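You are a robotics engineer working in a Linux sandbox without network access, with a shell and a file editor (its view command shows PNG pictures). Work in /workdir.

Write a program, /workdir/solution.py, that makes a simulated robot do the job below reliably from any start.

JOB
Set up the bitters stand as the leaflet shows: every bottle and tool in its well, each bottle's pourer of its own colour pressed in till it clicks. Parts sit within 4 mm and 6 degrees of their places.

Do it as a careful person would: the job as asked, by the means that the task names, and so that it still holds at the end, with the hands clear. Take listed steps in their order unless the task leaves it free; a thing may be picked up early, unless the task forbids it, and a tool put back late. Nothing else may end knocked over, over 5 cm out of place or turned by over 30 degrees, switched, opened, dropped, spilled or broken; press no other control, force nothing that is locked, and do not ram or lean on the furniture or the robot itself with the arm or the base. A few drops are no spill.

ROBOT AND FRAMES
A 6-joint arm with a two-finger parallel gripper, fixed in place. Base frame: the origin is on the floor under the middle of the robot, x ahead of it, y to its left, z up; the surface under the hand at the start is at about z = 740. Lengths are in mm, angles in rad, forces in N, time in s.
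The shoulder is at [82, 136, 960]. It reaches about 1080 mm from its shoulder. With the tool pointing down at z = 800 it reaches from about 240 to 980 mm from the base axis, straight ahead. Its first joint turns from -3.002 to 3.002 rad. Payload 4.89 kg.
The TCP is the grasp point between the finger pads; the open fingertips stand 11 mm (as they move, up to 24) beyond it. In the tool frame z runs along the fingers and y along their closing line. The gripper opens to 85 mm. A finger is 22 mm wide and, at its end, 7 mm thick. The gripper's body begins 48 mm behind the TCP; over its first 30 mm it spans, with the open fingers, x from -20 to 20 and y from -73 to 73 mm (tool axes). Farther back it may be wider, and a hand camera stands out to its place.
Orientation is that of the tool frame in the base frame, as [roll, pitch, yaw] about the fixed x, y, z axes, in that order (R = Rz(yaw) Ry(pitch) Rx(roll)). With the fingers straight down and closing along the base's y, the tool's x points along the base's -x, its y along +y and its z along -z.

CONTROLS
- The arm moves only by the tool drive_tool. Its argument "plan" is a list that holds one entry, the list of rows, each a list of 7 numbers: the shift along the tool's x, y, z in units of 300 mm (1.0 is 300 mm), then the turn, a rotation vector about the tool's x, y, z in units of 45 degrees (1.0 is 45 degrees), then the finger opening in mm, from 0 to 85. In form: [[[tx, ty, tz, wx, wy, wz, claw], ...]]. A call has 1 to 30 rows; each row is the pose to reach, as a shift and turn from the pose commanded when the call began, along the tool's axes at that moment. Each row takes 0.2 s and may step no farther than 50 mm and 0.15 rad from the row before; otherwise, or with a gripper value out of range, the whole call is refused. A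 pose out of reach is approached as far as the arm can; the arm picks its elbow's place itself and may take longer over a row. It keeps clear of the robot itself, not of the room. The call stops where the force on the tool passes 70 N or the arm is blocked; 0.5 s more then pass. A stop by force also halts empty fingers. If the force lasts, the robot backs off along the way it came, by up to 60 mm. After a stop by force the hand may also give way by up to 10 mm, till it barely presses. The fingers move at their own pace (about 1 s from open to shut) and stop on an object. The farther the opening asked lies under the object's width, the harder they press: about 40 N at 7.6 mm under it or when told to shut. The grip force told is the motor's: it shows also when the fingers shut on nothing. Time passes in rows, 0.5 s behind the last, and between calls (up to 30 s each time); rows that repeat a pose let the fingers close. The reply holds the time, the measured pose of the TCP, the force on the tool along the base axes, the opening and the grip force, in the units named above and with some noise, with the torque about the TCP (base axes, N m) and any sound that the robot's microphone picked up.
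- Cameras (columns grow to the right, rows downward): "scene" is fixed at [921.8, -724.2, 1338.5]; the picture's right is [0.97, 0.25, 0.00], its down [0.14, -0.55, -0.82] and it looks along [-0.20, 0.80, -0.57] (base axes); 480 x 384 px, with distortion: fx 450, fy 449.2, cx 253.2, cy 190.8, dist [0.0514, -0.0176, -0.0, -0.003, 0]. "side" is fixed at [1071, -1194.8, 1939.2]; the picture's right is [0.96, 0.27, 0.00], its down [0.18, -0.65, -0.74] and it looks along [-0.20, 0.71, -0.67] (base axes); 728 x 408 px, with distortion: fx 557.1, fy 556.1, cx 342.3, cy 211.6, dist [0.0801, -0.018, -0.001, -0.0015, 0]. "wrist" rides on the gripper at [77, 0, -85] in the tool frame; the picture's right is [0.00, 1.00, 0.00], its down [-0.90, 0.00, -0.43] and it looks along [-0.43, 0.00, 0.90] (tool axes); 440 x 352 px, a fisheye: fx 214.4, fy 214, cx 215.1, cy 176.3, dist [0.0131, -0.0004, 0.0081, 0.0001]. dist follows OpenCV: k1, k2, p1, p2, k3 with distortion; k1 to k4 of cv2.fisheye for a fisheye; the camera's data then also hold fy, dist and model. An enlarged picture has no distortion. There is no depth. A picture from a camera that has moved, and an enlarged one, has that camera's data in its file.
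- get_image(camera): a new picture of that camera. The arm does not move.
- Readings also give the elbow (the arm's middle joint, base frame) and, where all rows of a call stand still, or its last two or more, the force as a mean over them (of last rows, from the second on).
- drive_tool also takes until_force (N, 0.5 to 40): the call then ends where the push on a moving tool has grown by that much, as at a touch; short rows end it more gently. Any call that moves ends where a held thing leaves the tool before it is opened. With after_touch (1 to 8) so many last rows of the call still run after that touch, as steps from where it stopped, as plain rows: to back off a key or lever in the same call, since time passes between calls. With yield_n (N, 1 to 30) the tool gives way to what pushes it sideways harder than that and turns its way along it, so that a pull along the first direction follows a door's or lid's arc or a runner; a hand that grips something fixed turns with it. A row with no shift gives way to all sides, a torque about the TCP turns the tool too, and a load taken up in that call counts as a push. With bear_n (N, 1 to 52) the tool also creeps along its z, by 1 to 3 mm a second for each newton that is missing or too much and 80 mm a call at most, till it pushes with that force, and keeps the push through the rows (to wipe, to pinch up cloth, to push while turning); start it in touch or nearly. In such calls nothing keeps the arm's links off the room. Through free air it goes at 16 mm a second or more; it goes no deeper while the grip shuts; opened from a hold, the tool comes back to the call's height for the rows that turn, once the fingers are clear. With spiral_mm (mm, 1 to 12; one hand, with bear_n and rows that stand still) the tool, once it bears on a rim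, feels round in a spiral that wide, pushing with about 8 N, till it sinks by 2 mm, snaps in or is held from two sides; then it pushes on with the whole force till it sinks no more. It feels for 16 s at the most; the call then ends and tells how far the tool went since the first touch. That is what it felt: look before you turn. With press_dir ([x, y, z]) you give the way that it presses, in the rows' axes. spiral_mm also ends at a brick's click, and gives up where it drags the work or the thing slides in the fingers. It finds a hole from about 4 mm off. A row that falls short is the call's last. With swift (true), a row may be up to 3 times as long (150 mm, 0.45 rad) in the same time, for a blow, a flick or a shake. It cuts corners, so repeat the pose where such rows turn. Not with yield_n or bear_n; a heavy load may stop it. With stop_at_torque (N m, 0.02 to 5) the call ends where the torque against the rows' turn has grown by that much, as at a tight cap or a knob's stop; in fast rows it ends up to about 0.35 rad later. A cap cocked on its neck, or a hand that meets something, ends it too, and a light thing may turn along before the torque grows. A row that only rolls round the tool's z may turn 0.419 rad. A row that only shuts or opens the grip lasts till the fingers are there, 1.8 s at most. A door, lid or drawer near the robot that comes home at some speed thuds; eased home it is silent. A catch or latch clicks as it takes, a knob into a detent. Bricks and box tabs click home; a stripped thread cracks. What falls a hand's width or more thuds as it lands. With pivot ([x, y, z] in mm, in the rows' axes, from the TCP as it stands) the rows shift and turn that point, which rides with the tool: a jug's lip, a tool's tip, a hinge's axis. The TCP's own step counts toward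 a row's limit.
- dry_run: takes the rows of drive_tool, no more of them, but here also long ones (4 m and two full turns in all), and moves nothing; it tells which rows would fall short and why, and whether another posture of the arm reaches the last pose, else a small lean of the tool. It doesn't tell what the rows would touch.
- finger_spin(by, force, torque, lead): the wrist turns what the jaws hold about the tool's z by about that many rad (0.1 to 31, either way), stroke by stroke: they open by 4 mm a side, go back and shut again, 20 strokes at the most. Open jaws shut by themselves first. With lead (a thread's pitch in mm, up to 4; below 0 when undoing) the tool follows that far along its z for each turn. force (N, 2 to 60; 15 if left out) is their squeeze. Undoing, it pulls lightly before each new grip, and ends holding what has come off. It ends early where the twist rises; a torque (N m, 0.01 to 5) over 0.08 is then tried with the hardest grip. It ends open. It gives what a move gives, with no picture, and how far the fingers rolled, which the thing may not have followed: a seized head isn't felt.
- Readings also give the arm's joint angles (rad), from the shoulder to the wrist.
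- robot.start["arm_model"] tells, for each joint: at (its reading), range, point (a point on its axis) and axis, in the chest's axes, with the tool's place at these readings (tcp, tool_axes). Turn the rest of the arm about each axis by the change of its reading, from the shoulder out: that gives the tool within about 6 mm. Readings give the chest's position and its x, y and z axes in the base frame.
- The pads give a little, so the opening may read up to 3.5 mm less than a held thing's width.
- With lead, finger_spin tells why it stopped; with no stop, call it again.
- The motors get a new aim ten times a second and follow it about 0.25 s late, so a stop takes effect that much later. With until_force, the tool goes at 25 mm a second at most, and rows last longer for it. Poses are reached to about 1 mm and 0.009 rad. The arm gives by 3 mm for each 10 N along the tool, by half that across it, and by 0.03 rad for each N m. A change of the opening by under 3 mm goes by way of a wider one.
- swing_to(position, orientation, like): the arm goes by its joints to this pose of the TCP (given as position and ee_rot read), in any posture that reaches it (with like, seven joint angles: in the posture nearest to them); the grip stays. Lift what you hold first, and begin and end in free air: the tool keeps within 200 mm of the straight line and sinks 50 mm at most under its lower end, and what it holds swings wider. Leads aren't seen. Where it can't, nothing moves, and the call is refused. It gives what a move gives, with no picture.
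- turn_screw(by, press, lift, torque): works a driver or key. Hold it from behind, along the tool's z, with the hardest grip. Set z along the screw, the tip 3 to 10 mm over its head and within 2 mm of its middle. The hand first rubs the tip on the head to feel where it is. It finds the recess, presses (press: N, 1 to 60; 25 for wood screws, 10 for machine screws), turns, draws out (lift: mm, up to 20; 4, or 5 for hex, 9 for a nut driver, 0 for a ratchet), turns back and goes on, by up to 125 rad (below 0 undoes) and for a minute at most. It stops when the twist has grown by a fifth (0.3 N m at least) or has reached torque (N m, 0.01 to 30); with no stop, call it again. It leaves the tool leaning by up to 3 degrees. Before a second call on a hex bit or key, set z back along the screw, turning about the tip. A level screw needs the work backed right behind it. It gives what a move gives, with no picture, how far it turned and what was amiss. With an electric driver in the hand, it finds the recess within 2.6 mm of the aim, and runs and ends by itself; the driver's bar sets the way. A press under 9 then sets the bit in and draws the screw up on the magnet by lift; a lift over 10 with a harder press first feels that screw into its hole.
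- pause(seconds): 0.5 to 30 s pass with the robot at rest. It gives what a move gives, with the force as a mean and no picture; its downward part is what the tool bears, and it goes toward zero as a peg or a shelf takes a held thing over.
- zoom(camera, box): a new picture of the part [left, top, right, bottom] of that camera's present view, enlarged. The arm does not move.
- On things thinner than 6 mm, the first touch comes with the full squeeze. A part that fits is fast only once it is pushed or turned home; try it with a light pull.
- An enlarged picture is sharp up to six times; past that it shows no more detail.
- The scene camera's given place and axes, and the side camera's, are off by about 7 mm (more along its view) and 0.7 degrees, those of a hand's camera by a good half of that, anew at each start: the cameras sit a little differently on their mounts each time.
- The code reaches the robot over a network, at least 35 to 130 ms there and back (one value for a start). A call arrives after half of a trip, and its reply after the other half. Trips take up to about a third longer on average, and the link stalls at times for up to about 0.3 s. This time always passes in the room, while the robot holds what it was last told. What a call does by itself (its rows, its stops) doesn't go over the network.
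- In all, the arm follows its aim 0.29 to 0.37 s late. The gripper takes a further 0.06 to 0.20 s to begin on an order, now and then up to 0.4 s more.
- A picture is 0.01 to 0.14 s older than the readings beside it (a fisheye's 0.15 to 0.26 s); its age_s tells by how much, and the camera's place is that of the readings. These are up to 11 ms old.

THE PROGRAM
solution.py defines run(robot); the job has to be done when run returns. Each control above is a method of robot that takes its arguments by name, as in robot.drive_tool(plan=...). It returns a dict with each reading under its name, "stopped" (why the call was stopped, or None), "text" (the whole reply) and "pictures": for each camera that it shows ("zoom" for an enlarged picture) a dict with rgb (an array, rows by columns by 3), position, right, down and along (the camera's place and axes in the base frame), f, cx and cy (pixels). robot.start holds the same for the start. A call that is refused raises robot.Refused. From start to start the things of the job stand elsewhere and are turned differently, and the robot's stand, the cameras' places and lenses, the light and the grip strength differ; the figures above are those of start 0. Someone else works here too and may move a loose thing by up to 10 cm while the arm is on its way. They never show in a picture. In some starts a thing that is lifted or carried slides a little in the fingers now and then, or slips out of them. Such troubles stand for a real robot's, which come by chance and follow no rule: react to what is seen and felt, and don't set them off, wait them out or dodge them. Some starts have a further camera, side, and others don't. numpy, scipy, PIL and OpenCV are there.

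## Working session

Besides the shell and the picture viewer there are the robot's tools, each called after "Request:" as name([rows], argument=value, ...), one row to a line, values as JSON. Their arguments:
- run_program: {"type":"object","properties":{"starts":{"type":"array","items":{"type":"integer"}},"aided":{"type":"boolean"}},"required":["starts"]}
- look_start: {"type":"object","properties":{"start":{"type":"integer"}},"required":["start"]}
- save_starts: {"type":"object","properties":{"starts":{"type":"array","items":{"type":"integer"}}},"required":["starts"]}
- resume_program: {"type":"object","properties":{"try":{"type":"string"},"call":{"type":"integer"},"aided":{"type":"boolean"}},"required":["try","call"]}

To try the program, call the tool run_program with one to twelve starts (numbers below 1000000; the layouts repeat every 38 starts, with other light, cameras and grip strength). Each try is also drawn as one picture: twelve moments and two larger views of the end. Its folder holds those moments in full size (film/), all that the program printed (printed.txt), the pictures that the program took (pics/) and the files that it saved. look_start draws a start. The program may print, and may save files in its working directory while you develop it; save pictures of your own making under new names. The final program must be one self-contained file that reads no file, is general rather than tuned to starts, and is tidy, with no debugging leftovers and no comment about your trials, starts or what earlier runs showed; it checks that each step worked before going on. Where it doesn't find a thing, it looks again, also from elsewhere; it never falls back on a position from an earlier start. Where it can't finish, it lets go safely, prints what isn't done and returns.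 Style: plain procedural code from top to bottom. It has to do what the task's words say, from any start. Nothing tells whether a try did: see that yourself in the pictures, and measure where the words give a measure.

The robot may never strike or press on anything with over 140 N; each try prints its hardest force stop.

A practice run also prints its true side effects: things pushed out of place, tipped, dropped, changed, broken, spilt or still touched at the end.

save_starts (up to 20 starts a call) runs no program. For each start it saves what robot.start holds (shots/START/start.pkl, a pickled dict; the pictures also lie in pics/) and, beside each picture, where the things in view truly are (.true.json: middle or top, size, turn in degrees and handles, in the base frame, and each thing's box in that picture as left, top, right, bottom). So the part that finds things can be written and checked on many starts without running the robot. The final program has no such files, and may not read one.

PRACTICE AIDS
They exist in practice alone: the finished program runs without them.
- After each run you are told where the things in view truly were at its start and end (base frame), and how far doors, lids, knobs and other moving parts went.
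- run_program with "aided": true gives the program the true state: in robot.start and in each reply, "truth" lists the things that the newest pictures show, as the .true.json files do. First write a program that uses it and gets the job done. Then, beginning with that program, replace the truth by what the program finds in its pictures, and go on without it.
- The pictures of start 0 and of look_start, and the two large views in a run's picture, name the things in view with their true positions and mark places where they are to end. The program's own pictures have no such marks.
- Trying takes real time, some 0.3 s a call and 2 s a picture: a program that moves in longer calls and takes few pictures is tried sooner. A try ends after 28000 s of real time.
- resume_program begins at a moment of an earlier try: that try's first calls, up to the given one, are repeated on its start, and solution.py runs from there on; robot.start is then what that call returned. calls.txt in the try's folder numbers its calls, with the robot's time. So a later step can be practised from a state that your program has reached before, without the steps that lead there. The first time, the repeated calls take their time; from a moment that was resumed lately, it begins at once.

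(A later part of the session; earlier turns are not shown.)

```bash
cd /workdir && cat src/d_edges.py; cat mk.sh final.sh tr.sh; cat dev/sub.py
```

```text
# ---------------------------------------------------------------- exact poses from edges

def circle(x, y, z, radius, spacing):
    """Points on a level circle, with their tangents."""
    a = np.linspace(0, 2 * np.pi, max(12, int(2 * np.pi * radius / spacing)), endpoint=False)
    return (np.c_[x + radius * np.cos(a), y + radius * np.sin(a), z + 0 * a], np.c_[-np.sin(a), np.cos(a), 0 * a])


def line(a, b, spacing):
    a, b = np.array(a, float), np.array(b, float)
    count = max(1, int(np.linalg.norm(b - a) / spacing))
    return a + (np.arange(count)[:, None] + 0.5) / count * (b - a), np.tile(unit(b - a), (count, 1))


def border(x, y, z, spacing):
    """The sides of a level rectangle, clockwise."""
    corners = [(-x, -y, z), (-x, y, z), (x, y, z), (x, -y, z)]
    return [line(a, b, spacing) for a, b in zip(corners, corners[1:] + corners[:1])]


def joined(pieces):
    return np.vstack([p for p, _ in pieces]), np.vstack([t for _, t in pieces])


def spout_outline(eye):
    """The pieces of a spout's outline that an eye sees, all in the pourer's own frame."""
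    pieces = []
    for a, b in zip(SPOUT, SPOUT[1:]):
        points, tangents = line((a[0], 0, a[1]), (b[0], 0, b[1]), 1.0)
        radii = np.interp(points[:, 2], SPOUT[:, 1], SPOUT[:, 2])[:, None]
        across = np.cross(tangents, unit(points - eye))
        if np.linalg.norm(across[0]) > 0.2:
            pieces += [(points + side * radii * unit(across), tangents) for side in (-1, 1)]
    end = pose((SPOUT[-1, 0], 0, SPOUT[-1, 1]), turn_between(UP, tangents[0]))
    points, tangents = circle(0, 0, 0, SPOUT[-1, 2], 0.8)
    own_eye = apply(inverse(end), eye)
    seen = (own_eye[2] > 0) | (points @ own_eye > 0)
    return pieces + [(apply(end, points[seen]), tangents[seen] @ end[:3, :3].T)]


def round_outline(kind, eye, with_spout):
    """The edges of a round part that an eye sees, all in the part's own frame."""
    heights, radii = np.array(PROFILE[kind], float).T
    spacing = 1.5 if kind == "pourer" else 2.5
    pieces = [circle(0, 0, z, np.interp(z, heights, radii), spacing) for z in RIMS[kind]]
    pieces += [circle(0, 0, 125, 9.4, spacing)] if kind == "bottle" else []
    off_axis, bearing = np.hypot(eye[0], eye[1]) + 1e-6, np.arctan2(eye[1], eye[0])
    slopes = np.diff(radii) / np.diff(heights)
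    cosines = (radii[:-1] + slopes * (eye[2] - heights[:-1])) / off_axis  # where each cone turns from the eye
    for z0, z1, r0, r1, cosine in zip(heights, heights[1:], radii, radii[1:], cosines):
        if abs(cosine) < 0.95:
            for a in (bearing - np.arccos(cosine), bearing + np.arccos(cosine)):
                x, y = np.cos(a), np.sin(a)
                pieces.append(line((r0 * x, r0 * y, z0), (r1 * x, r1 * y, z1), spacing))
    for z, r, below, above in zip(heights[1:], radii[1:], cosines, cosines[1:]):
        if z not in RIMS[kind]:
            points, tangents = circle(0, 0, z, r, spacing)
            facing = points[:, :2] @ eye[:2] / (r * off_axis)
            on_edge = (facing > below) != (facing > above)
            pieces.append((points[on_edge], tangents[on_edge]))
    points, tangents = joined(pieces)
    seen = np.ones(len(points), bool)
    if kind == "pourer" and with_spout:
        seen = first_hit(solids_of(kind, np.eye(4))[2:], eye, points) > 1
        points, tangents = joined([(points[seen], tangents[seen])] + spout_outline(eye))
    ray = points[:, None] + unit(eye - points)[:, None] * np.geomspace(1, 140, 40)[:, None]
    inside = np.hypot(ray[..., 0], ray[..., 1]) < np.interp(ray[..., 2], heights + 0.01, radii, 0, 0) - 0.3
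    seen = ~inside.any(1)
    return points[seen], tangents[seen]


def outline(name, eye, with_spout=False):
    """Points on a thing's visible edges and their tangents, in its own frame."""
    kind = kind_of(name)
    if kind == "stand":
        wells = [circle(x, y, STAND_HEIGHT, radius, 3) for x, y, radius in WELLS.values()]
        return joined(wells + border(155, 80, STAND_HEIGHT, 8))
    if kind == "block":
        holes = [circle(x, y, z, 9.5, 4) for x, y, z in grid((-35, 35), (-35, 35), BLOCK_HEIGHT)]
        return joined(holes + border(60, 60, BLOCK_HEIGHT, 6))
    if kind == "leaflet":
        corners = apply(solids_of(name, np.eye(4))[0][1], [(x, -2.5, z) for x, z in
                                                           ((210, 140), (210, -150), (-210, -150), (-210, 140))])
        return joined([line(a, b, 8) for a, b in zip(corners, corners[1:])])
    return round_outline(kind, eye, with_spout)


def find_edges(name, T, view, others, reach, with_spout=False):
    """For each visible outline point: its place, the direction across the edge, how far along that the
    picture's edge lies, whether there is one, and the size of a pixel there."""
    eye = view["pose"][:3, 3]
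    points, tangents = outline(name, apply(inverse(T), eye), with_spout)
    points, tangents = apply(T, points), tangents @ T[:3, :3].T
    across = unit(np.cross(points - eye, tangents))
    seen = in_frame(view, project(view, points), 4)
    for side in (-1, 1):
        seen &= first_hit(others + view["robot"], eye, points + side * across) > 0.99
    points, across = points[seen], across[seen]
    if not len(points):
        return points, across, np.zeros(0), np.zeros(0, bool), np.zeros(0)
    pixel = 1 / np.linalg.norm(project(view, points + across) - project(view, points), axis=1)
    reach = max(reach, 1.5 * np.median(pixel))
    steps = np.linspace(-reach, reach, 25) * 1.2
    step = steps[1] - steps[0]
    blur = max(0.7, 0.8 * step / np.median(pixel))
    tones = sample(cv2.GaussianBlur(view["lab"], (0, 0), blur),
                   project(view, points[:, None] + across[:, None] * steps[:, None]))
    slope = (tones[:, 4:] - tones[:, :-4]) * (blur * pixel / (4 * step))[:, None, None]
    strength = np.linalg.norm(slope, axis=2)
    if name == "stand":
        in_well = np.abs(apply(inverse(T), points)[:, :2] / [155, 80]).max(1) < 0.99
        strength[in_well] = np.maximum(slope[in_well, :, 0], 0)
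    elif name not in PARTS:
        strength = np.maximum(slope[..., 0], 0)
    steps = steps[2:-2]
    before, here, after = strength[:, :-2], strength[:, 1:-1], strength[:, 2:]
    peaks = np.where((here >= before) & (here > after), here * np.exp(-(steps[1:-1] / reach) ** 2), 0)
    row, best = np.arange(len(points)), peaks.argmax(1)
    a, b, c = before[row, best], here[row, best], after[row, best]
    offset = steps[best + 1] + step * np.clip((c - a) / (2 * (2 * b - a - c) + 1e-6), -0.5, 0.5)
    return points, across, offset, peaks[row, best] > 0.5, pixel


def robust_solve(rows, values, noise, prior, drift, tolerance):
    """Least squares that plays down values more than tolerance off; prior holds drift + answer near 0."""
    x = np.zeros(rows.shape[1])
    for widen in (4, 2, 1.5, 1, 1, 1):
        weight = 1 / noise ** 2 / (1 + ((values - rows @ x) / (tolerance * widen)) ** 2) ** 2
        normal = rows.T @ (rows * weight[:, None]) + np.diag(prior ** -2.0)
        x = np.linalg.solve(normal, rows.T @ (values * weight) - drift / prior ** 2)
    return x


def fit_edges(name, T, views, others, freedom, reaches=(3, 2, 1.2, 0.8, 0.8), with_spout=False, spin=0.0):
    """Moves a pose till the thing's outline lies on the pictures' edges. freedom holds the shift and the turn to be
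    expected, about the thing's own axes turned by spin. Returns the pose and the share of outline confirmed."""
    middle = pose((0, 0, MIDDLE.get(kind_of(name), 0)), (0, 0, spin))
    drift, share = np.zeros(6), 0.0
    for reach in reaches:
        found = [find_edges(name, T, view, others, reach, with_spout) for view in views]
        points, across, offset, good, pixel = (np.concatenate(column) for column in zip(*found))
        if good.sum() < 12:
            return T, 0.0
        share = np.sum(good & (np.abs(offset) < 0.3 + 0.8 * pixel)) / max(len(good), 40)
        own, way = apply(inverse(T @ middle), points[good]), across[good] @ (T @ middle)[:3, :3]
        x = robust_solve(np.c_[way, np.cross(own, way)], offset[good], 0.5 + 2 * pixel[good],
                         np.array(freedom, float), drift, 0.35 * reach + 0.5 * pixel[good])
        T, drift = T @ middle @ pose(x[:3], x[3:]) @ inverse(middle), drift + x
    return T, share


def calibrate(stand, views, mounts):
    """Fits the stand's pose together with how each camera really sits on its mount."""
    cameras = sorted({view["camera"] for view in views})
    prior = np.array([50, 50, 0.2] + [7, 7, 14, 0.012, 0.012, 0.012] * len(cameras))
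    drift = np.zeros(len(prior))
    for reach in (14, 10, 7, 4, 2.5, 1.5, 1.2, 1.2):
        rows, values, pixels, shares = [], [], [], {}
        for view in views:
            view["pose"] = view["given"] @ mounts[view["camera"]]
            points, across, offset, good, pixel = find_edges("stand", stand, view, [], reach)
            shares.setdefault(view["camera"], []).extend(good & (np.abs(offset) < 0.3 + 0.8 * pixel))
            row = np.zeros((len(points), len(prior)))
            row[:, :3] = np.c_[across[:, :2], np.cross(points - stand[:3, 3], across)[:, 2]]
            own, way = apply(inverse(view["pose"]), points), across @ view["pose"][:3, :3]
            first = 3 + 6 * cameras.index(view["camera"])
            row[:, first:first + 6] = -np.c_[way, np.cross(own, way)]
            rows.append(row[good])
            values.append(offset[good])
            pixels.append(pixel[good])
        pixels = np.concatenate(pixels)
        x = robust_solve(np.vstack(rows), np.concatenate(values), 0.3 + pixels, prior, drift,
                         0.3 * reach + 0.3 * pixels)
        drift += x
        stand = pose(stand[:3, 3] + [x[0], x[1], 0], (0, 0, heading(stand) + x[2]))
        for camera, change in zip(cameras, x[3:].reshape(-1, 6)):
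            mounts[camera] = mounts[camera] @ pose(change[:3], change[3:])
    return stand, {camera: np.mean(marks) if marks else 0.0 for camera, marks in shares.items()}


# ---------------------------------------------------------------- finding and measuring the parts

# What fit_edges may change: shifts along and turns about the thing's own axes.
ON_FLOOR, ANY_WAY, SHIFT_ONLY = (5, 5, 0.3, 1e-5, 1e-5, 1e-5), (4, 4, 4, 0.2, 0.2, 0.2), (1, 1, 1, 1e-5, 1e-5, 1e-5)


def aim_spout(name, T, views, others):
    """Turns a pourer about its axis till its spout's outline has the most contrast in the views."""
    yaws = np.arange(0, 2 * np.pi, np.pi / 90)
    support = np.zeros(len(yaws))
    for view in views:
        eye, tones = view["pose"][:3, 3], cv2.GaussianBlur(view["lab"], (0, 0), 1.0)
        as_seen = fit_edges(name, T, [view], others, SHIFT_ONLY, (1.2, 0.8))[0]
        options = [as_seen @ pose(turn=(0, 0, yaw)) for yaw in yaws]
        outlines = [joined(spout_outline(apply(inverse(option), eye))) for option in options]
        points, tangents = joined([(apply(option, p), t @ option[:3, :3].T)
                                   for option, (p, t) in zip(options, outlines)])
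        normals = np.cross(unit(points - eye), tangents)
        across, along = (np.linalg.norm(sample(tones, project(view, points + step))
                                        - sample(tones, project(view, points - step)), axis=1)
                         for step in 0.3 * unit([normals, np.cross(normals, points - eye)]))
        worth = ((across - along) / (across + along + 4) - 0.1) * np.linalg.norm(normals, axis=1)
        worth *= in_sight(view, points, others)[1]
        support += [piece.sum() for piece in np.split(worth, np.cumsum([len(p) for p, _ in outlines])[:-1])]
    support = ndimage.gaussian_filter1d(ndimage.zoom(support, 4, mode="grid-wrap", grid_mode=True), 4, mode="wrap")
    return T @ pose(turn=(0, 0, (support.argmax() - 1.5) * np.pi / 360))


def measure(name, place, views, world, rough=False):
    """The pose of a part near a place, standing or fallen, and how sure that is from 0 to 1: first from its
    colours, then from its edges, and last from a pourer's spout. Returns (sureness, pose)."""
    upright, others, kind = standing(name, place, world), solids_but(world, name), kind_of(name)
    likely = likeness(name, middle_of(name, upright), views, world)
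    ample = 0.7 if rough else {"bottle": 0.62, "mister": 0.38}.get(kind, 0.7)  # glass and gilt mirror other colours

    def colours(T):
        return np.nan_to_num(likely(T))

    def fitted(T, freedom, reaches, with_spout=False):
        T, share = fit_edges(name, T, views, others, freedom, reaches, with_spout)
        return share * min(1.0, colours(T) / ample), T

    def best_of(options, count, freedom):
        options = sorted(options, key=lambda option: -option[0])[:count]
        if kind == "pourer" and not rough:
            options = [fitted(aim_spout(name, T, views, others), freedom, (1.5, 1, 0.7), True) for _, T in options]
        return max(options, key=lambda option: option[0], default=(0, upright))

    def walk(way):
        return lambda T, step: standing(name, T[:3, 3] + step * np.array(way), world)
    starts = [climb(colours, upright, [walk((4, 0, 0)), walk((0, 4, 0))], rounds=3)[1]] + [upright] * (not rough)
    options = [fitted(start, ON_FLOOR, (4, 3, 2, 1.2, 0.8)) for start in starts]
    if max(sureness for sureness, _ in options) < 0.8 and not rough:
        for way in circle(0, 0, 0, 1, 1)[0][::2]:
            options += [fitted(shifted(starts[0], 5 * way), ON_FLOOR, (3, 2, 1.2, 0.8)),
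                        fitted(shifted(upright, 1.3 * way), ON_FLOOR, (1.2, 1.2, 0.8))]
        around = [standing(name, place + step, world) for step in grid(range(-24, 25, 8), range(-24, 25, 8), 0)]
        options += [fitted(start, ON_FLOOR, (4, 3, 2, 1.2, 0.8)) for start in sorted(around, key=colours)[-5:]]
    best = best_of(options, 1, ON_FLOOR)
    if best[0] > (0.82 if kind == "pourer" else 0.55 if rough else 0.68):
        return best
    guesses = sorted(fallen(name, starts[0][:3, 3] if colours(starts[0]) > 0.4 else place, world), key=colours)
    moves = [slide(4 * way) for way in np.eye(3)] + [swivel(0.2 * way, MIDDLE[kind]) for way in np.eye(3)]
    options = [fitted(start, ANY_WAY, (4, 3, 3, 2, 2, 1.2, 0.8)[3 * rough:]) for guess in guesses[-2 if rough else -8:]
               for start in (guess, climb(colours, guess, moves, rounds=2)[1])[rough:]]
    sureness, T = max(options, key=lambda option: option[0])
    if sureness < 0.85 and kind != "pourer" and not rough:  # a long part also fits slid along its axis, or end for end
        ends = (np.eye(4), pose(STACK[kind][-1][1] * UP, (np.pi, 0, 0)))
        options += [fitted(T @ end @ pose(along * UP), ANY_WAY, (4, 3, 2, 1.2, 0.8))
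                    for end in ends for along in range(-36, 37, 9)]
    options = [(sureness, T) for sureness, T in sorted(options, key=lambda option: -option[0])
               if 0.15 < lean(T) < (2.1 if kind == "pourer" else 2.7)
               and min(distance(solid, middle_of(name, T)[None])[0] for solid in others) > 7]
    options = [(sureness, T) for k, (sureness, T) in enumerate(options)
               if all(T[:3, 2] @ other[:3, 2] < 0.985 for _, other in options[:k])]
    sureness, T = best_of(options, 3, ANY_WAY)
    depth, sight = depth_in_floor(name, T, world), sum(unit((view["pose"] - T)[:3, 3]) for view in views)
    if abs(depth) < 5:  # its distance shows least well, and it must rest on something
        T = shifted(T, depth * sight / sight[2])
    return (sureness - 0.06, T) if sureness - 0.06 > best[0] and lean(T) > 0.15 else best


def fit_held(name, views, world, tool, pinch):
    """The pose of a part in the fingers, which may have slid or swung about the pinch. Returns (sureness, pose)."""
    start, others, (x, y, z) = world[name], solids_but(world, name), tool[:3, :3].T
    likely = likeness(name, middle_of(name, start), views, world)
    across = y @ start[:3, :3]
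    freedom = (3, 0.7, 3, 0.02, 0.06, 0.04) if abs(across[2]) < 0.5 else (2, 2, 1, 0.1, 0.1, 0.04)

    def fitted(T):
        spin = np.arctan2(across[1], across[0]) - np.pi / 2  # turns the part's y to the closing line
        return fit_edges(name, T, views, others, freedom, (3, 3, 2, 2, 1.2, 0.8, 0.6), True, spin)[::-1]
    options = [fitted(start)]
    if options[0][0] < 0.8 or gap(options[0][1], start)[0] > 3:
        options.append(fitted(options[0][1]))
        swung = [swivel(y, pinch[2])(start, angle) for angle in (0, -0.12, 0.12, -0.25, 0.25, -0.5, 0.5)]
        guesses = swung[1:3] + [shifted(start, -sunk * UP) for sunk in range(6, 50, 6)] + [
            climb(lambda T: np.nan_to_num(likely(T)), T, [slide(5 * x), slide(5 * z)], 3)[1] for T in swung]
        options += [(share - 0.05 - 0.2 * gap(T, start)[1], T) for share, T in map(fitted, guesses)
                    if min(distance(solid, apply(start, [pinch]))[0] for solid in solids_of(name, T)) < 1]
    return max(options, key=lambda option: option[0])


def odds(hints, name, place):
    """How much likelier than elsewhere a part is at a place, by hints of (name, place, factor)."""
    return np.prod([factor ** np.exp(-np.sum((place - spot)[:2] ** 2) / 35 ** 2)
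                    for other, spot, factor in hints if other == name])


def search_parts(names, views, world, hints=()):
    """Looks for parts all round the stand and puts those that it finds into the world. Returns their scores."""
    xs, ys, levels = np.arange(-480, 481, 5), np.arange(-360, 361, 5), (14, 24, 50, 70, 90, 1)
    fixed, scores = solids_but(world, *PARTS), {}
    last_seen = {name: world.pop(name) for name in names if name in world}
    layers = np.array([shades_at(views, apply(world["stand"], grid(xs, ys, z)), fixed) for z in levels])
    layers = dict(zip(SHADES, layers.transpose(2, 0, 1).reshape(-1, len(levels), len(xs), len(ys))))
    pale = ndimage.gaussian_filter(layers["white"][-1] + layers["wood"][-1] - 0.4 * layers["any"][-1], 12)
    spans = {"bottle": [(0, 1, 2, 3), (1,), (3,)], "thimble": [(0, 2, 3), (1,), (3,)],
             "muddler": [(1, 2, 3, 4), (0,), (2,)], "mister": [(4,), (0,), (2,)],
             "pourer": [(1,), (0,), (2,)]}  # the levels that it fills standing, lying and lying on the stand
    for name in sorted(names, key=lambda name: list(spans).index(kind_of(name))):
        shades, telling = shades_of(name)
        others, ranks = solids_but(world, "stand", "block", name), []
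        guesses = [place for other, place, factor in hints if other == name and factor > 1][-1:]
        for count, span in zip((6, 3, 3), spans[kind_of(name)]):
            votes = layers[shades[telling]][list(span)].mean(0) * (pale < 0)  # only over the grey table
            votes = ndimage.gaussian_filter(votes, STACK[kind_of(name)][telling][2] / 12)
            peaks = np.argwhere((votes == ndimage.maximum_filter(votes, 7)) & (votes > 0.1))
            peaks = [(votes[i, j], apply(world["stand"], (xs[i], ys[j], levels[span[0]]))) for i, j in peaks]
            peaks = sorted(((vote * odds(hints, name, place), place) for vote, place in peaks
                            if clearance(pose(place), np.zeros((1, 3)), others) > 3), key=lambda peak: -peak[0])
            guesses += [place for vote, place in peaks[:count] if vote > 0.45 * peaks[0][0]
                        and all(np.linalg.norm((place - old)[:2]) > 20 for old in guesses)]
        for place in guesses:
            upright = standing(name, place, world)
            score = likeness(name, middle_of(name, upright), views, world)
            poses = [upright] + fallen(name, place, world)[-12::2]
            ranks.append(np.nanmax([0] + [score(T) for T in poses]) * odds(hints, name, place))
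        found = [measure(name, guesses[k], views, world, rough=True) for k in np.argsort(ranks)[::-1][:4]
                 if ranks[k] > 0.6 * max(ranks)]
        scores[name], T = max(((sureness * odds(hints, name, middle_of(name, T)), T) for sureness, T in found),
                              key=lambda option: option[0], default=(0, None))
        if scores[name] > (0.3 if name in last_seen else 0.08):
            world[name] = T
    world.update({name: T for name, T in last_seen.items() if name not in world})
    return scores
#!/bin/bash
cd /workdir; cat src/[a-y]_*.py dev/aid.py > solution.py; python3 -c "import ast;ast.parse(open('solution.py').read())"; date
#!/bin/bash
cd /workdir; cat src/[a-y]_*.py > solution.py; python3 -c "import runpy; runpy.run_path('solution.py')"; md5sum solution.py; wc -l solution.py; date
#!/bin/bash
# condensed trace: tr.sh RUN [from-pattern]
f=$(ls -d /workdir/runs/$1)/trace.txt
sed -e 's/stopped in row \([0-9]*\): the force on the tool changed by as much a*/touch r\1/' -e 's/ pourer/P/g; s/ bottle/B/g; s/ lean 0.0//; s/ tilt 0\b//; s/  */ /g; s/\[ /[/g; s/ r[0-9]*\]/]/' $f | grep -v -e 'set_up' -e ' carry \[' | awk -v a=${2:-0} -v b=${3:-99999} '{ if ($0 ~ /^\[/) {n=substr($1,2)+0}; if (n>=a && n<=b) print }' | cut -c1-170
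def sub(f,a,b,n=1):
    f='/workdir/'+f if '/' in f else __import__('glob').glob('/workdir/src/'+f+'_*.py')[0]
    s=open(f).read(); assert s.count(a)>=1,(f,a); open(f,'w').write(s.replace(a,b) if n==0 else s.replace(a,b,n))
```

```bash
cd /workdir && ./mk.sh
```

```text
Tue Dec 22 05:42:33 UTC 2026
```

Request:
run_program(starts=[1910], aided=true)

```text
start 1910: the program ran to its end; ended at 1125 s after 431 calls; force stops 0; side effects: none; picture: runs/022_start1910/film.png
truly, at the start (base frame, mm): bitters stand middle [544.0, -49.0, 760.0], turned 137.0 degrees; small orange bottle middle [354.0, 67.0, 802.0], turned -21.0 degrees; small green bottle middle [444.0, 268.0, 802.0], turned -140.0 degrees; small purple bottle middle [306.0, 140.0, 802.0], turned -105.0 degrees; small blue bottle middle [561.0, 135.0, 802.0], turned 62.0 degrees; thimble measure middle [700.0, -182.0, 778.0], turned 136.0 degrees; citrus mister middle [709.0, -321.0, 791.0], turned 123.0 degrees; wooden muddler middle [654.0, -222.0, 808.0], turned 111.0 degrees; orange pourer middle [708.0, 22.0, 773.0], turned -139.0 degrees; green pourer middle [750.0, -14.0, 773.0], turned 137.0 degrees; purple pourer middle [753.0, -261.0, 773.0], turned 93.0 degrees; blue pourer middle [662.0, -290.0, 773.0], turned -137.0 degrees; bitters leaflet middle [834.0, 110.0, 873.0], turned -45.0 degrees; green coupling middle [782.0, 383.0, 749.0], turned 136.0 degrees
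truly, at the end (base frame, mm): bitters stand middle [544.0, -49.0, 760.0], turned 137.0 degrees; small orange bottle middle [602.0, -158.0, 810.0], turned -34.0 degrees; small green bottle middle [545.0, -104.0, 810.0], turned -168.0 degrees; small purple bottle middle [489.0, -52.0, 810.0], turned 49.0 degrees; small blue bottle middle [433.0, 3.0, 810.0], turned 48.0 degrees; thimble measure middle [631.0, -69.0, 786.0], turned 138.0 degrees; citrus mister middle [574.0, -16.0, 799.0], turned 139.0 degrees; wooden muddler middle [519.0, 38.0, 816.0], turned 128.0 degrees; orange pourer middle [602.0, -158.0, 889.0], turned 137.0 degrees; green pourer middle [545.0, -104.0, 889.0], turned 136.0 degrees; purple pourer middle [489.0, -52.0, 889.0], turned 137.0 degrees; blue pourer middle [433.0, 3.0, 889.0], turned 137.0 degrees; pourer block middle [813.0, -141.0, 753.0], turned -45.0 degrees; bitters leaflet middle [834.0, 110.0, 873.0], turned -45.0 degrees
Done: all parts are in their places.
calls 431 pictures 138 real 1667
```

```bash
cd /workdir && ./tr.sh 022_start1910 160 290
```

```text
[161 444s] fit_held 1v 0.85 purpleB [400.4 24. 766.1] lean 90.2 yaw -130 err [2.1 -0.9 -9.1] tilt 90 change [-0.6 1.2 -10.1]
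[161 444s] low_route 16 top 86
[164 462s] fit_held 1v 0.84 purpleB [504.5 171.4 774.6] lean 88.8 yaw 160 err [0.8 -1.4 -8.1] tilt 90 change [0.4 -0. -0.1]
[166 464s] lower left -4.8 xy [1.1 -0.8] F [0.01 -0.53 -2.03] M [0.02, -0.03, 0.0]
[168 469s] fetch > purpleB
[173 475s] measure 1v 0.80 purpleB [509.3 175.3 762.9] lean 89.6 yaw -162 err [-0.6 0.5 0.3] tilt 90
[176 485s] measure 2v 0.69 purpleB [509.5 174.7 762.8] lean 88.4 yaw 21 err [-0.2 0. 1.6] tilt 90
[182 506s] measure 3v 0.69 purpleB [509.3 175.4 762.9] lean 89.0 yaw 38 err [-0.5 0.6 0.9] tilt 90
[182 506s] grip > purpleB cost 2.4 w25 open 43 tilt 52
[189 533s] grip True w25.2 tcp err [-0. 0.4 0.5]
[191 535s] fit_held 1v 0.87 purpleB [509.3 175.7 760.6] lean 82.2 yaw 90 err [-0.2 0.5 0.1] tilt 84 change [-0.3 0.8 -12.6]
[191 535s] low_route 26 top 96
[194 568s] fit_held 1v 0.84 purpleB [503.2 -42.3 802.9] lean 7.5 yaw 32 err [1.1 0.7 -1.1] tilt 7 change [14.6 9. -1. ]
[198 576s] ~ touch r11 [] [484.4 -53. 878.4] [0.4, 0.3, -2.0] w 25.1
[198 576s] lower left -0.8 xy [0.8 -0.1] F [-0.73 0.43 1.92] M [0.03, 0.0, 0.0]
[201 579s] measure 1v 0.62 purpleB [489.2 -50.9 748. ] yaw 0 err [0.2 0.1 0.5]
[201 579s] examine > purpleB
[203 589s] measure 2v 0.72 purpleB [488.8 -51.2 748.1] yaw 0 err [-0.2 -0.2 0.6]
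[203 589s] confirm_seated purpleB True
[203 589s] fetch > blueB
[208 596s] measure 1v 0.83 blueB [560.4 134.9 740. ] yaw -0 err [-0.6 -0.1 0.5]
[208 596s] grip > blueB cost 0.0 w25 open 43
[213 607s] grip True w25.6 tcp err [-0.2 0.8 0.6]
[215 609s] fit_held 1v 0.86 blueB [560.3 135.1 749.3] lean 0.2 yaw 0 err [-0.9 0.9 -1.2] change [-0.2 0.5 -1.3]
[215 609s] low_route 13 top 62
[217 621s] fit_held 1v 0.88 blueB [433.8 2.6 801. ] lean 0.2 yaw -13 err [-0.2 0.4 -1.5] change [-0.2 0.2 -0. ]
[228 635s] ~ touch r11 [] [432.4 3.2 878.4] [0.8, 0.1, -2.7] w 25.6
[228 635s] lower left -1.1 xy [-0. 0.1] F [0.19 0.27 -1.07] M [0.03, -0.02, 0.01]
[231 639s] measure 1v 0.81 blueB [432.6 3.2 748. ] yaw -0 err [-0.4 0.2 0.5]
[231 639s] confirm_seated blueB True
[231 639s] fetch > orangeP
[236 645s] measure 1v 0.93 orangeP [707.8 22.2 740. ] yaw -139 err [-0.2 0.2 0.5] yaw -139.0
[236 645s] grip > orangeP cost 1.0 w30 open 48
[243 663s] grip True w29.6 tcp err [0.4 0. 0.4]
[245 665s] fit_held 1v 0.97 orangeP [707.7 23. 751.4] lean 0.6 yaw -139 err [-0.3 0.7 -0.1] yaw -139.0 change [-0.3 0.8 -0.3]
[245 665s] low_route 20 top 155
[248 686s] fit_held 1v 0.94 orangeP [602.1 -156.5 895.6] lean 0.1 yaw 137 err [1.1 0.4 0.1] yaw 137.0 change [-0. -0.2 -0.1]
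[253 693s] ~ touch r8 ['heard: snap'] [602.9 -157.5 894.7] [-0.2, 0.2, 1.6] w 29.6
[253 693s] lower left -0.4 xy [0.4 -0.3] F [-0.95 -0.39 4.39] M [-0.01, -0.02, 0.03]
[257 699s] measure 1v 0.94 orangeP [602.3 -158. 855.1] yaw 137 err [0.3 0. -0.4] yaw 137.0
[257 699s] confirm_seated orangeP True
[257 699s] fetch > greenP
[262 707s] measure 1v 0.99 greenP [750.4 -14.3 740. ] yaw 137 err [0.4 -0.3 0.5] yaw 137.0
[262 707s] grip > greenP cost 0.9 w30 open 48
[270 725s] grip True w29.5 tcp err [0.4 0.3 0.3]
[272 727s] fit_held 1v 0.97 greenP [751.4 -14.4 751.8] lean 0.2 yaw 137 err [1.3 -0.4 0.3] yaw 137.0 change [0.8 -0.5 -0.5]
[272 727s] low_route 18 top 155
[273 736s] travel short
[274 736s] fit_held 1v 0.96 greenP [688.4 -15. 770.4] lean 0.3 yaw 137 err [1.2 -1.1 -0.1] yaw 137.0 change [0.2 -0. -0.1]
[274 736s] low_route 17 top 155
[277 752s] fit_held 1v 0.99 greenP [546.4 -105.6 894.4] yaw 137 err [1.4 -0.6 -0.1] yaw 136.0 change [-0.1 0.1 0.4]
[288 765s] ~ touch r8 ['heard: snap'] [546.3 -104.1 894.9] [0.0, 1.0, 0.9] w 29.5
[288 765s] lower left 0.1 xy [0.1 0.2] F [-0.67 -0.5 6.57] M [0.05, -0.1, -0.03]
```

```bash
cd /workdir && ./tr.sh 022_start1910 20 161; python3 odd.py 022_ | head -30
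```

```text
[24 66s] measure 1v 0.89 orangeB [353.9 66.2 740. ] yaw -0 err [-0.1 -0.8 0.5]
[24 66s] grip > orangeB cost 0.3 w25 open 43 tilt 9
[30 78s] grip True w25.1 tcp err [-0.2 -0.5 0.6]
[32 80s] fit_held 1v 0.86 orangeB [354.6 65.9 751.9] lean 0.2 yaw 0 err [-0.4 -1.2 -0.6] change [-0.4 -0.5 -0.4]
[32 80s] low_route 21 top 62
[35 99s] fit_held 1v 0.89 orangeB [603.3 -157.4 802.3] lean 0.2 yaw -13 err [-0.5 -0.2 0.8] change [0.4 0.2 0.8]
[39 105s] ~ touch r11 [] [603.5 -156.2 877.9] [-0.5, 0.2, -2.4] w 25.1
[39 105s] lower left 0.3 xy [-0.2 -0. ] F [0.76 1.53 1.8 ] M [0.0, -0.01, -0.01]
[42 109s] measure 1v 0.87 orangeB [602.5 -157.3 748. ] yaw -0 err [-0.5 -0.3 0.5]
[42 109s] confirm_seated orangeB True
[42 109s] fetch > greenB
[47 116s] measure 1v 0.88 greenB [443.5 268. 740. ] yaw -0 err [-0.5 -0. 0.5]
[47 116s] grip > greenB cost 0.0 w25 open 43
[53 128s] grip True w25.2 tcp err [0.6 -0.1 -0. ]
[55 129s] fit_held 1v 0.86 greenB [444.1 267.4 752.8] lean 0.3 yaw 0 err [-0.6 -0.7 0.3] change [-0.6 0. 0.6]
[55 129s] low_route 24 top 62
[56 141s] travel short
[57 141s] fit_held 1v 0.86 greenB [451.5 147. 752.9] lean 0.5 yaw -9 err [0.1 -0.1 1.4] change [0.2 -0.1 0.5]
[57 141s] low_route 18 top 62
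[60 158s] fit_held 1v 0.88 greenB [545.5 -103.8 803. ] lean 0.3 yaw -28 err [-0.2 0.2 0.5] change [-0.2 -0. -0.1]
[65 165s] ~ touch r10 [] [546.2 -104.3 877.6] [0.8, -0.3, -2.4] w 25.2
[65 165s] lower left 1.0 xy [0.9 -0.8] F [0.8 -0.3 -2.4] M [-0.03, -0.02, -0.02]
[68 169s] measure 1v 0.90 greenB [546.2 -104.9 748. ] yaw -0 err [0.2 0.1 0.5]
[68 169s] confirm_seated greenB True
[68 169s] fetch > purpleB
[73 175s] measure 1v 0.87 purpleB [306.1 139.8 740. ] yaw 0 err [0.1 -0.2 0.5]
[73 175s] grip > purpleB cost 0.7 w25 open 43 tilt 17
[81 189s] grip True w25.7 tcp err [-0.1 0.1 0.6]
[83 191s] fit_held 1v 0.87 purpleB [305.9 139.3 752.9] lean 0.1 yaw -0 err [-1.2 -0.8 0.4] change [-0.8 -0.4 0.4]
[83 191s] low_route 18 top 62
[84 198s] travel short
[85 198s] fit_held 1v 0.87 purpleB [390.8 81.2 752.1] lean 0.4 yaw 1 err [-1.5 -1.1 -0.4] change [-0.1 0.1 -0.1]
[85 198s] low_route 12 top 62
[86 204s] ~ stopped in row 9: the held thing left the tool; the commande [] [441.5 33.9 931.5] [-0.3, -1.2, 0.4] w 0.0
[86 204s] travel short
[86 204s] carry NONE
[89 211s] search_again > ['purpleB']
[100 232s] check_parts ['purpleB']
[100 232s] search_parts 
 0.91 purpleB [361.6 108.5 762.7] lean 86.5 yaw -123 err [27.3 -29. 3.5] tilt 90
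[100 232s] fetch > purpleB
[105 247s] measure 1v 0.90 purpleB [364.4 104.6 764.2] lean 91.0 yaw 51 err [32.2 -30.9 0.2] tilt 90
[109 260s] measure 2v 0.82 purpleB [363.5 106.3 762.9] lean 90.0 yaw -133 err [31.1 -29.4 -0.1] tilt 90
[113 285s] measure 3v 0.72 purpleB [363.1 106.6 763. ] lean 90.1 yaw -133 err [30.7 -29.1 -0.1] tilt 90
[113 285s] grip > purpleB cost 3.5 w46 open 64 tilt 9
[120 314s] grip True w45.8 tcp err [-0.2 0.4 -0.8]
[122 316s] fit_held 1v 0.69 purpleB [343.9 124.3 766.5] lean 83.9 yaw -113 err [11. -11.4 -1.8] tilt 90 change [-18.7 17.5 -8.7]
[122 316s] low_route 19 top 76
[123 321s] ~ stopped in row 5: the held thing left the tool; the commande [] [407.9 64.8 825.8] [0.2, -0.3, -0.8] w 0.0
[123 321s] travel short
[123 321s] carry NONE
[126 329s] search_again > ['purpleB']
[138 352s] check_parts ['purpleB']
[138 352s] search_parts 
 1.12 purpleB [401.6 20.7 765.2] lean 91.7 yaw -127 err [4. -3.5 0.3] tilt 90
[138 352s] fetch > purpleB
[142 364s] measure 1v 0.86 purpleB [343.3 81. 764.5] lean 91.2 yaw 48 err [33.1 -32.5 0.2] tilt 90
[147 381s] measure 2v 0.74 purpleB [400.4 23.1 763.3] lean 90.3 yaw -134 err [2.2 -1.8 -0. ] tilt 90
[151 404s] measure 3v 0.73 purpleB [400.8 23. 763.3] lean 90.3 yaw -125 err [2.5 -1.9 -0. ] tilt 90
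[151 404s] grip > purpleB cost 4.4 w46 open 64 tilt 26
[159 442s] grip True w45.5 tcp err [0.3 0.1 -0.7]
[161 444s] fit_held 1v 0.85 purpleB [400.4 24. 766.1] lean 90.2 yaw -130 err [2.1 -0.9 -9.1] tilt 90 change [-0.6 1.2 -10.1]
[161 444s] low_route 16 top 86
```

Request:
resume_program(try="021_start1910", call=194, aided=true)

```text
start 1910: the program ran to its end; ended at 2677 s after 679 calls; force stops 0; side effects: muddler on the floor; picture: runs/023_start1910/film.png
truly, at the start (base frame, mm): bitters stand middle [544.0, -49.0, 760.0], turned 137.0 degrees; small orange bottle middle [354.0, 67.0, 802.0], turned -21.0 degrees; small green bottle middle [444.0, 268.0, 802.0], turned -140.0 degrees; small purple bottle middle [306.0, 140.0, 802.0], turned -105.0 degrees; small blue bottle middle [561.0, 135.0, 802.0], turned 62.0 degrees; thimble measure middle [700.0, -182.0, 778.0], turned 136.0 degrees; citrus mister middle [709.0, -321.0, 791.0], turned 123.0 degrees; wooden muddler middle [654.0, -222.0, 808.0], turned 111.0 degrees; orange pourer middle [708.0, 22.0, 773.0], turned -139.0 degrees; green pourer middle [750.0, -14.0, 773.0], turned 137.0 degrees; purple pourer middle [753.0, -261.0, 773.0], turned 93.0 degrees; blue pourer middle [662.0, -290.0, 773.0], turned -137.0 degrees; bitters leaflet middle [834.0, 110.0, 873.0], turned -45.0 degrees; green coupling middle [782.0, 383.0, 749.0], turned 136.0 degrees
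truly, at the end (base frame, mm): bitters stand middle [544.0, -49.0, 760.0], turned 137.0 degrees; small orange bottle middle [603.0, -157.0, 810.0], turned -34.0 degrees; small green bottle middle [546.0, -103.0, 810.0], turned -175.0 degrees; small purple bottle middle [490.0, -51.0, 810.0], turned -103.0 degrees; small blue bottle middle [435.0, 4.0, 810.0], turned 63.0 degrees; thimble measure middle [631.0, -70.0, 786.0], turned 152.0 degrees; citrus mister middle [574.0, -16.0, 799.0], turned 139.0 degrees; wooden muddler middle [59.0, 942.0, 12.0], turned 34.0 degrees; orange pourer middle [603.0, -157.0, 889.0], turned 137.0 degrees; green pourer middle [546.0, -103.0, 889.0], turned 137.0 degrees; purple pourer middle [490.0, -51.0, 889.0], turned 137.0 degrees; blue pourer middle [435.0, 4.0, 889.0], turned 137.0 degrees; bitters leaflet middle [834.0, 110.0, 873.0], turned -45.0 degrees; pourer block middle [813.0, -141.0, 753.0], turned -45.0 degrees
Not done: orange pourer, muddler
calls 679 pictures 278 real 3084
```

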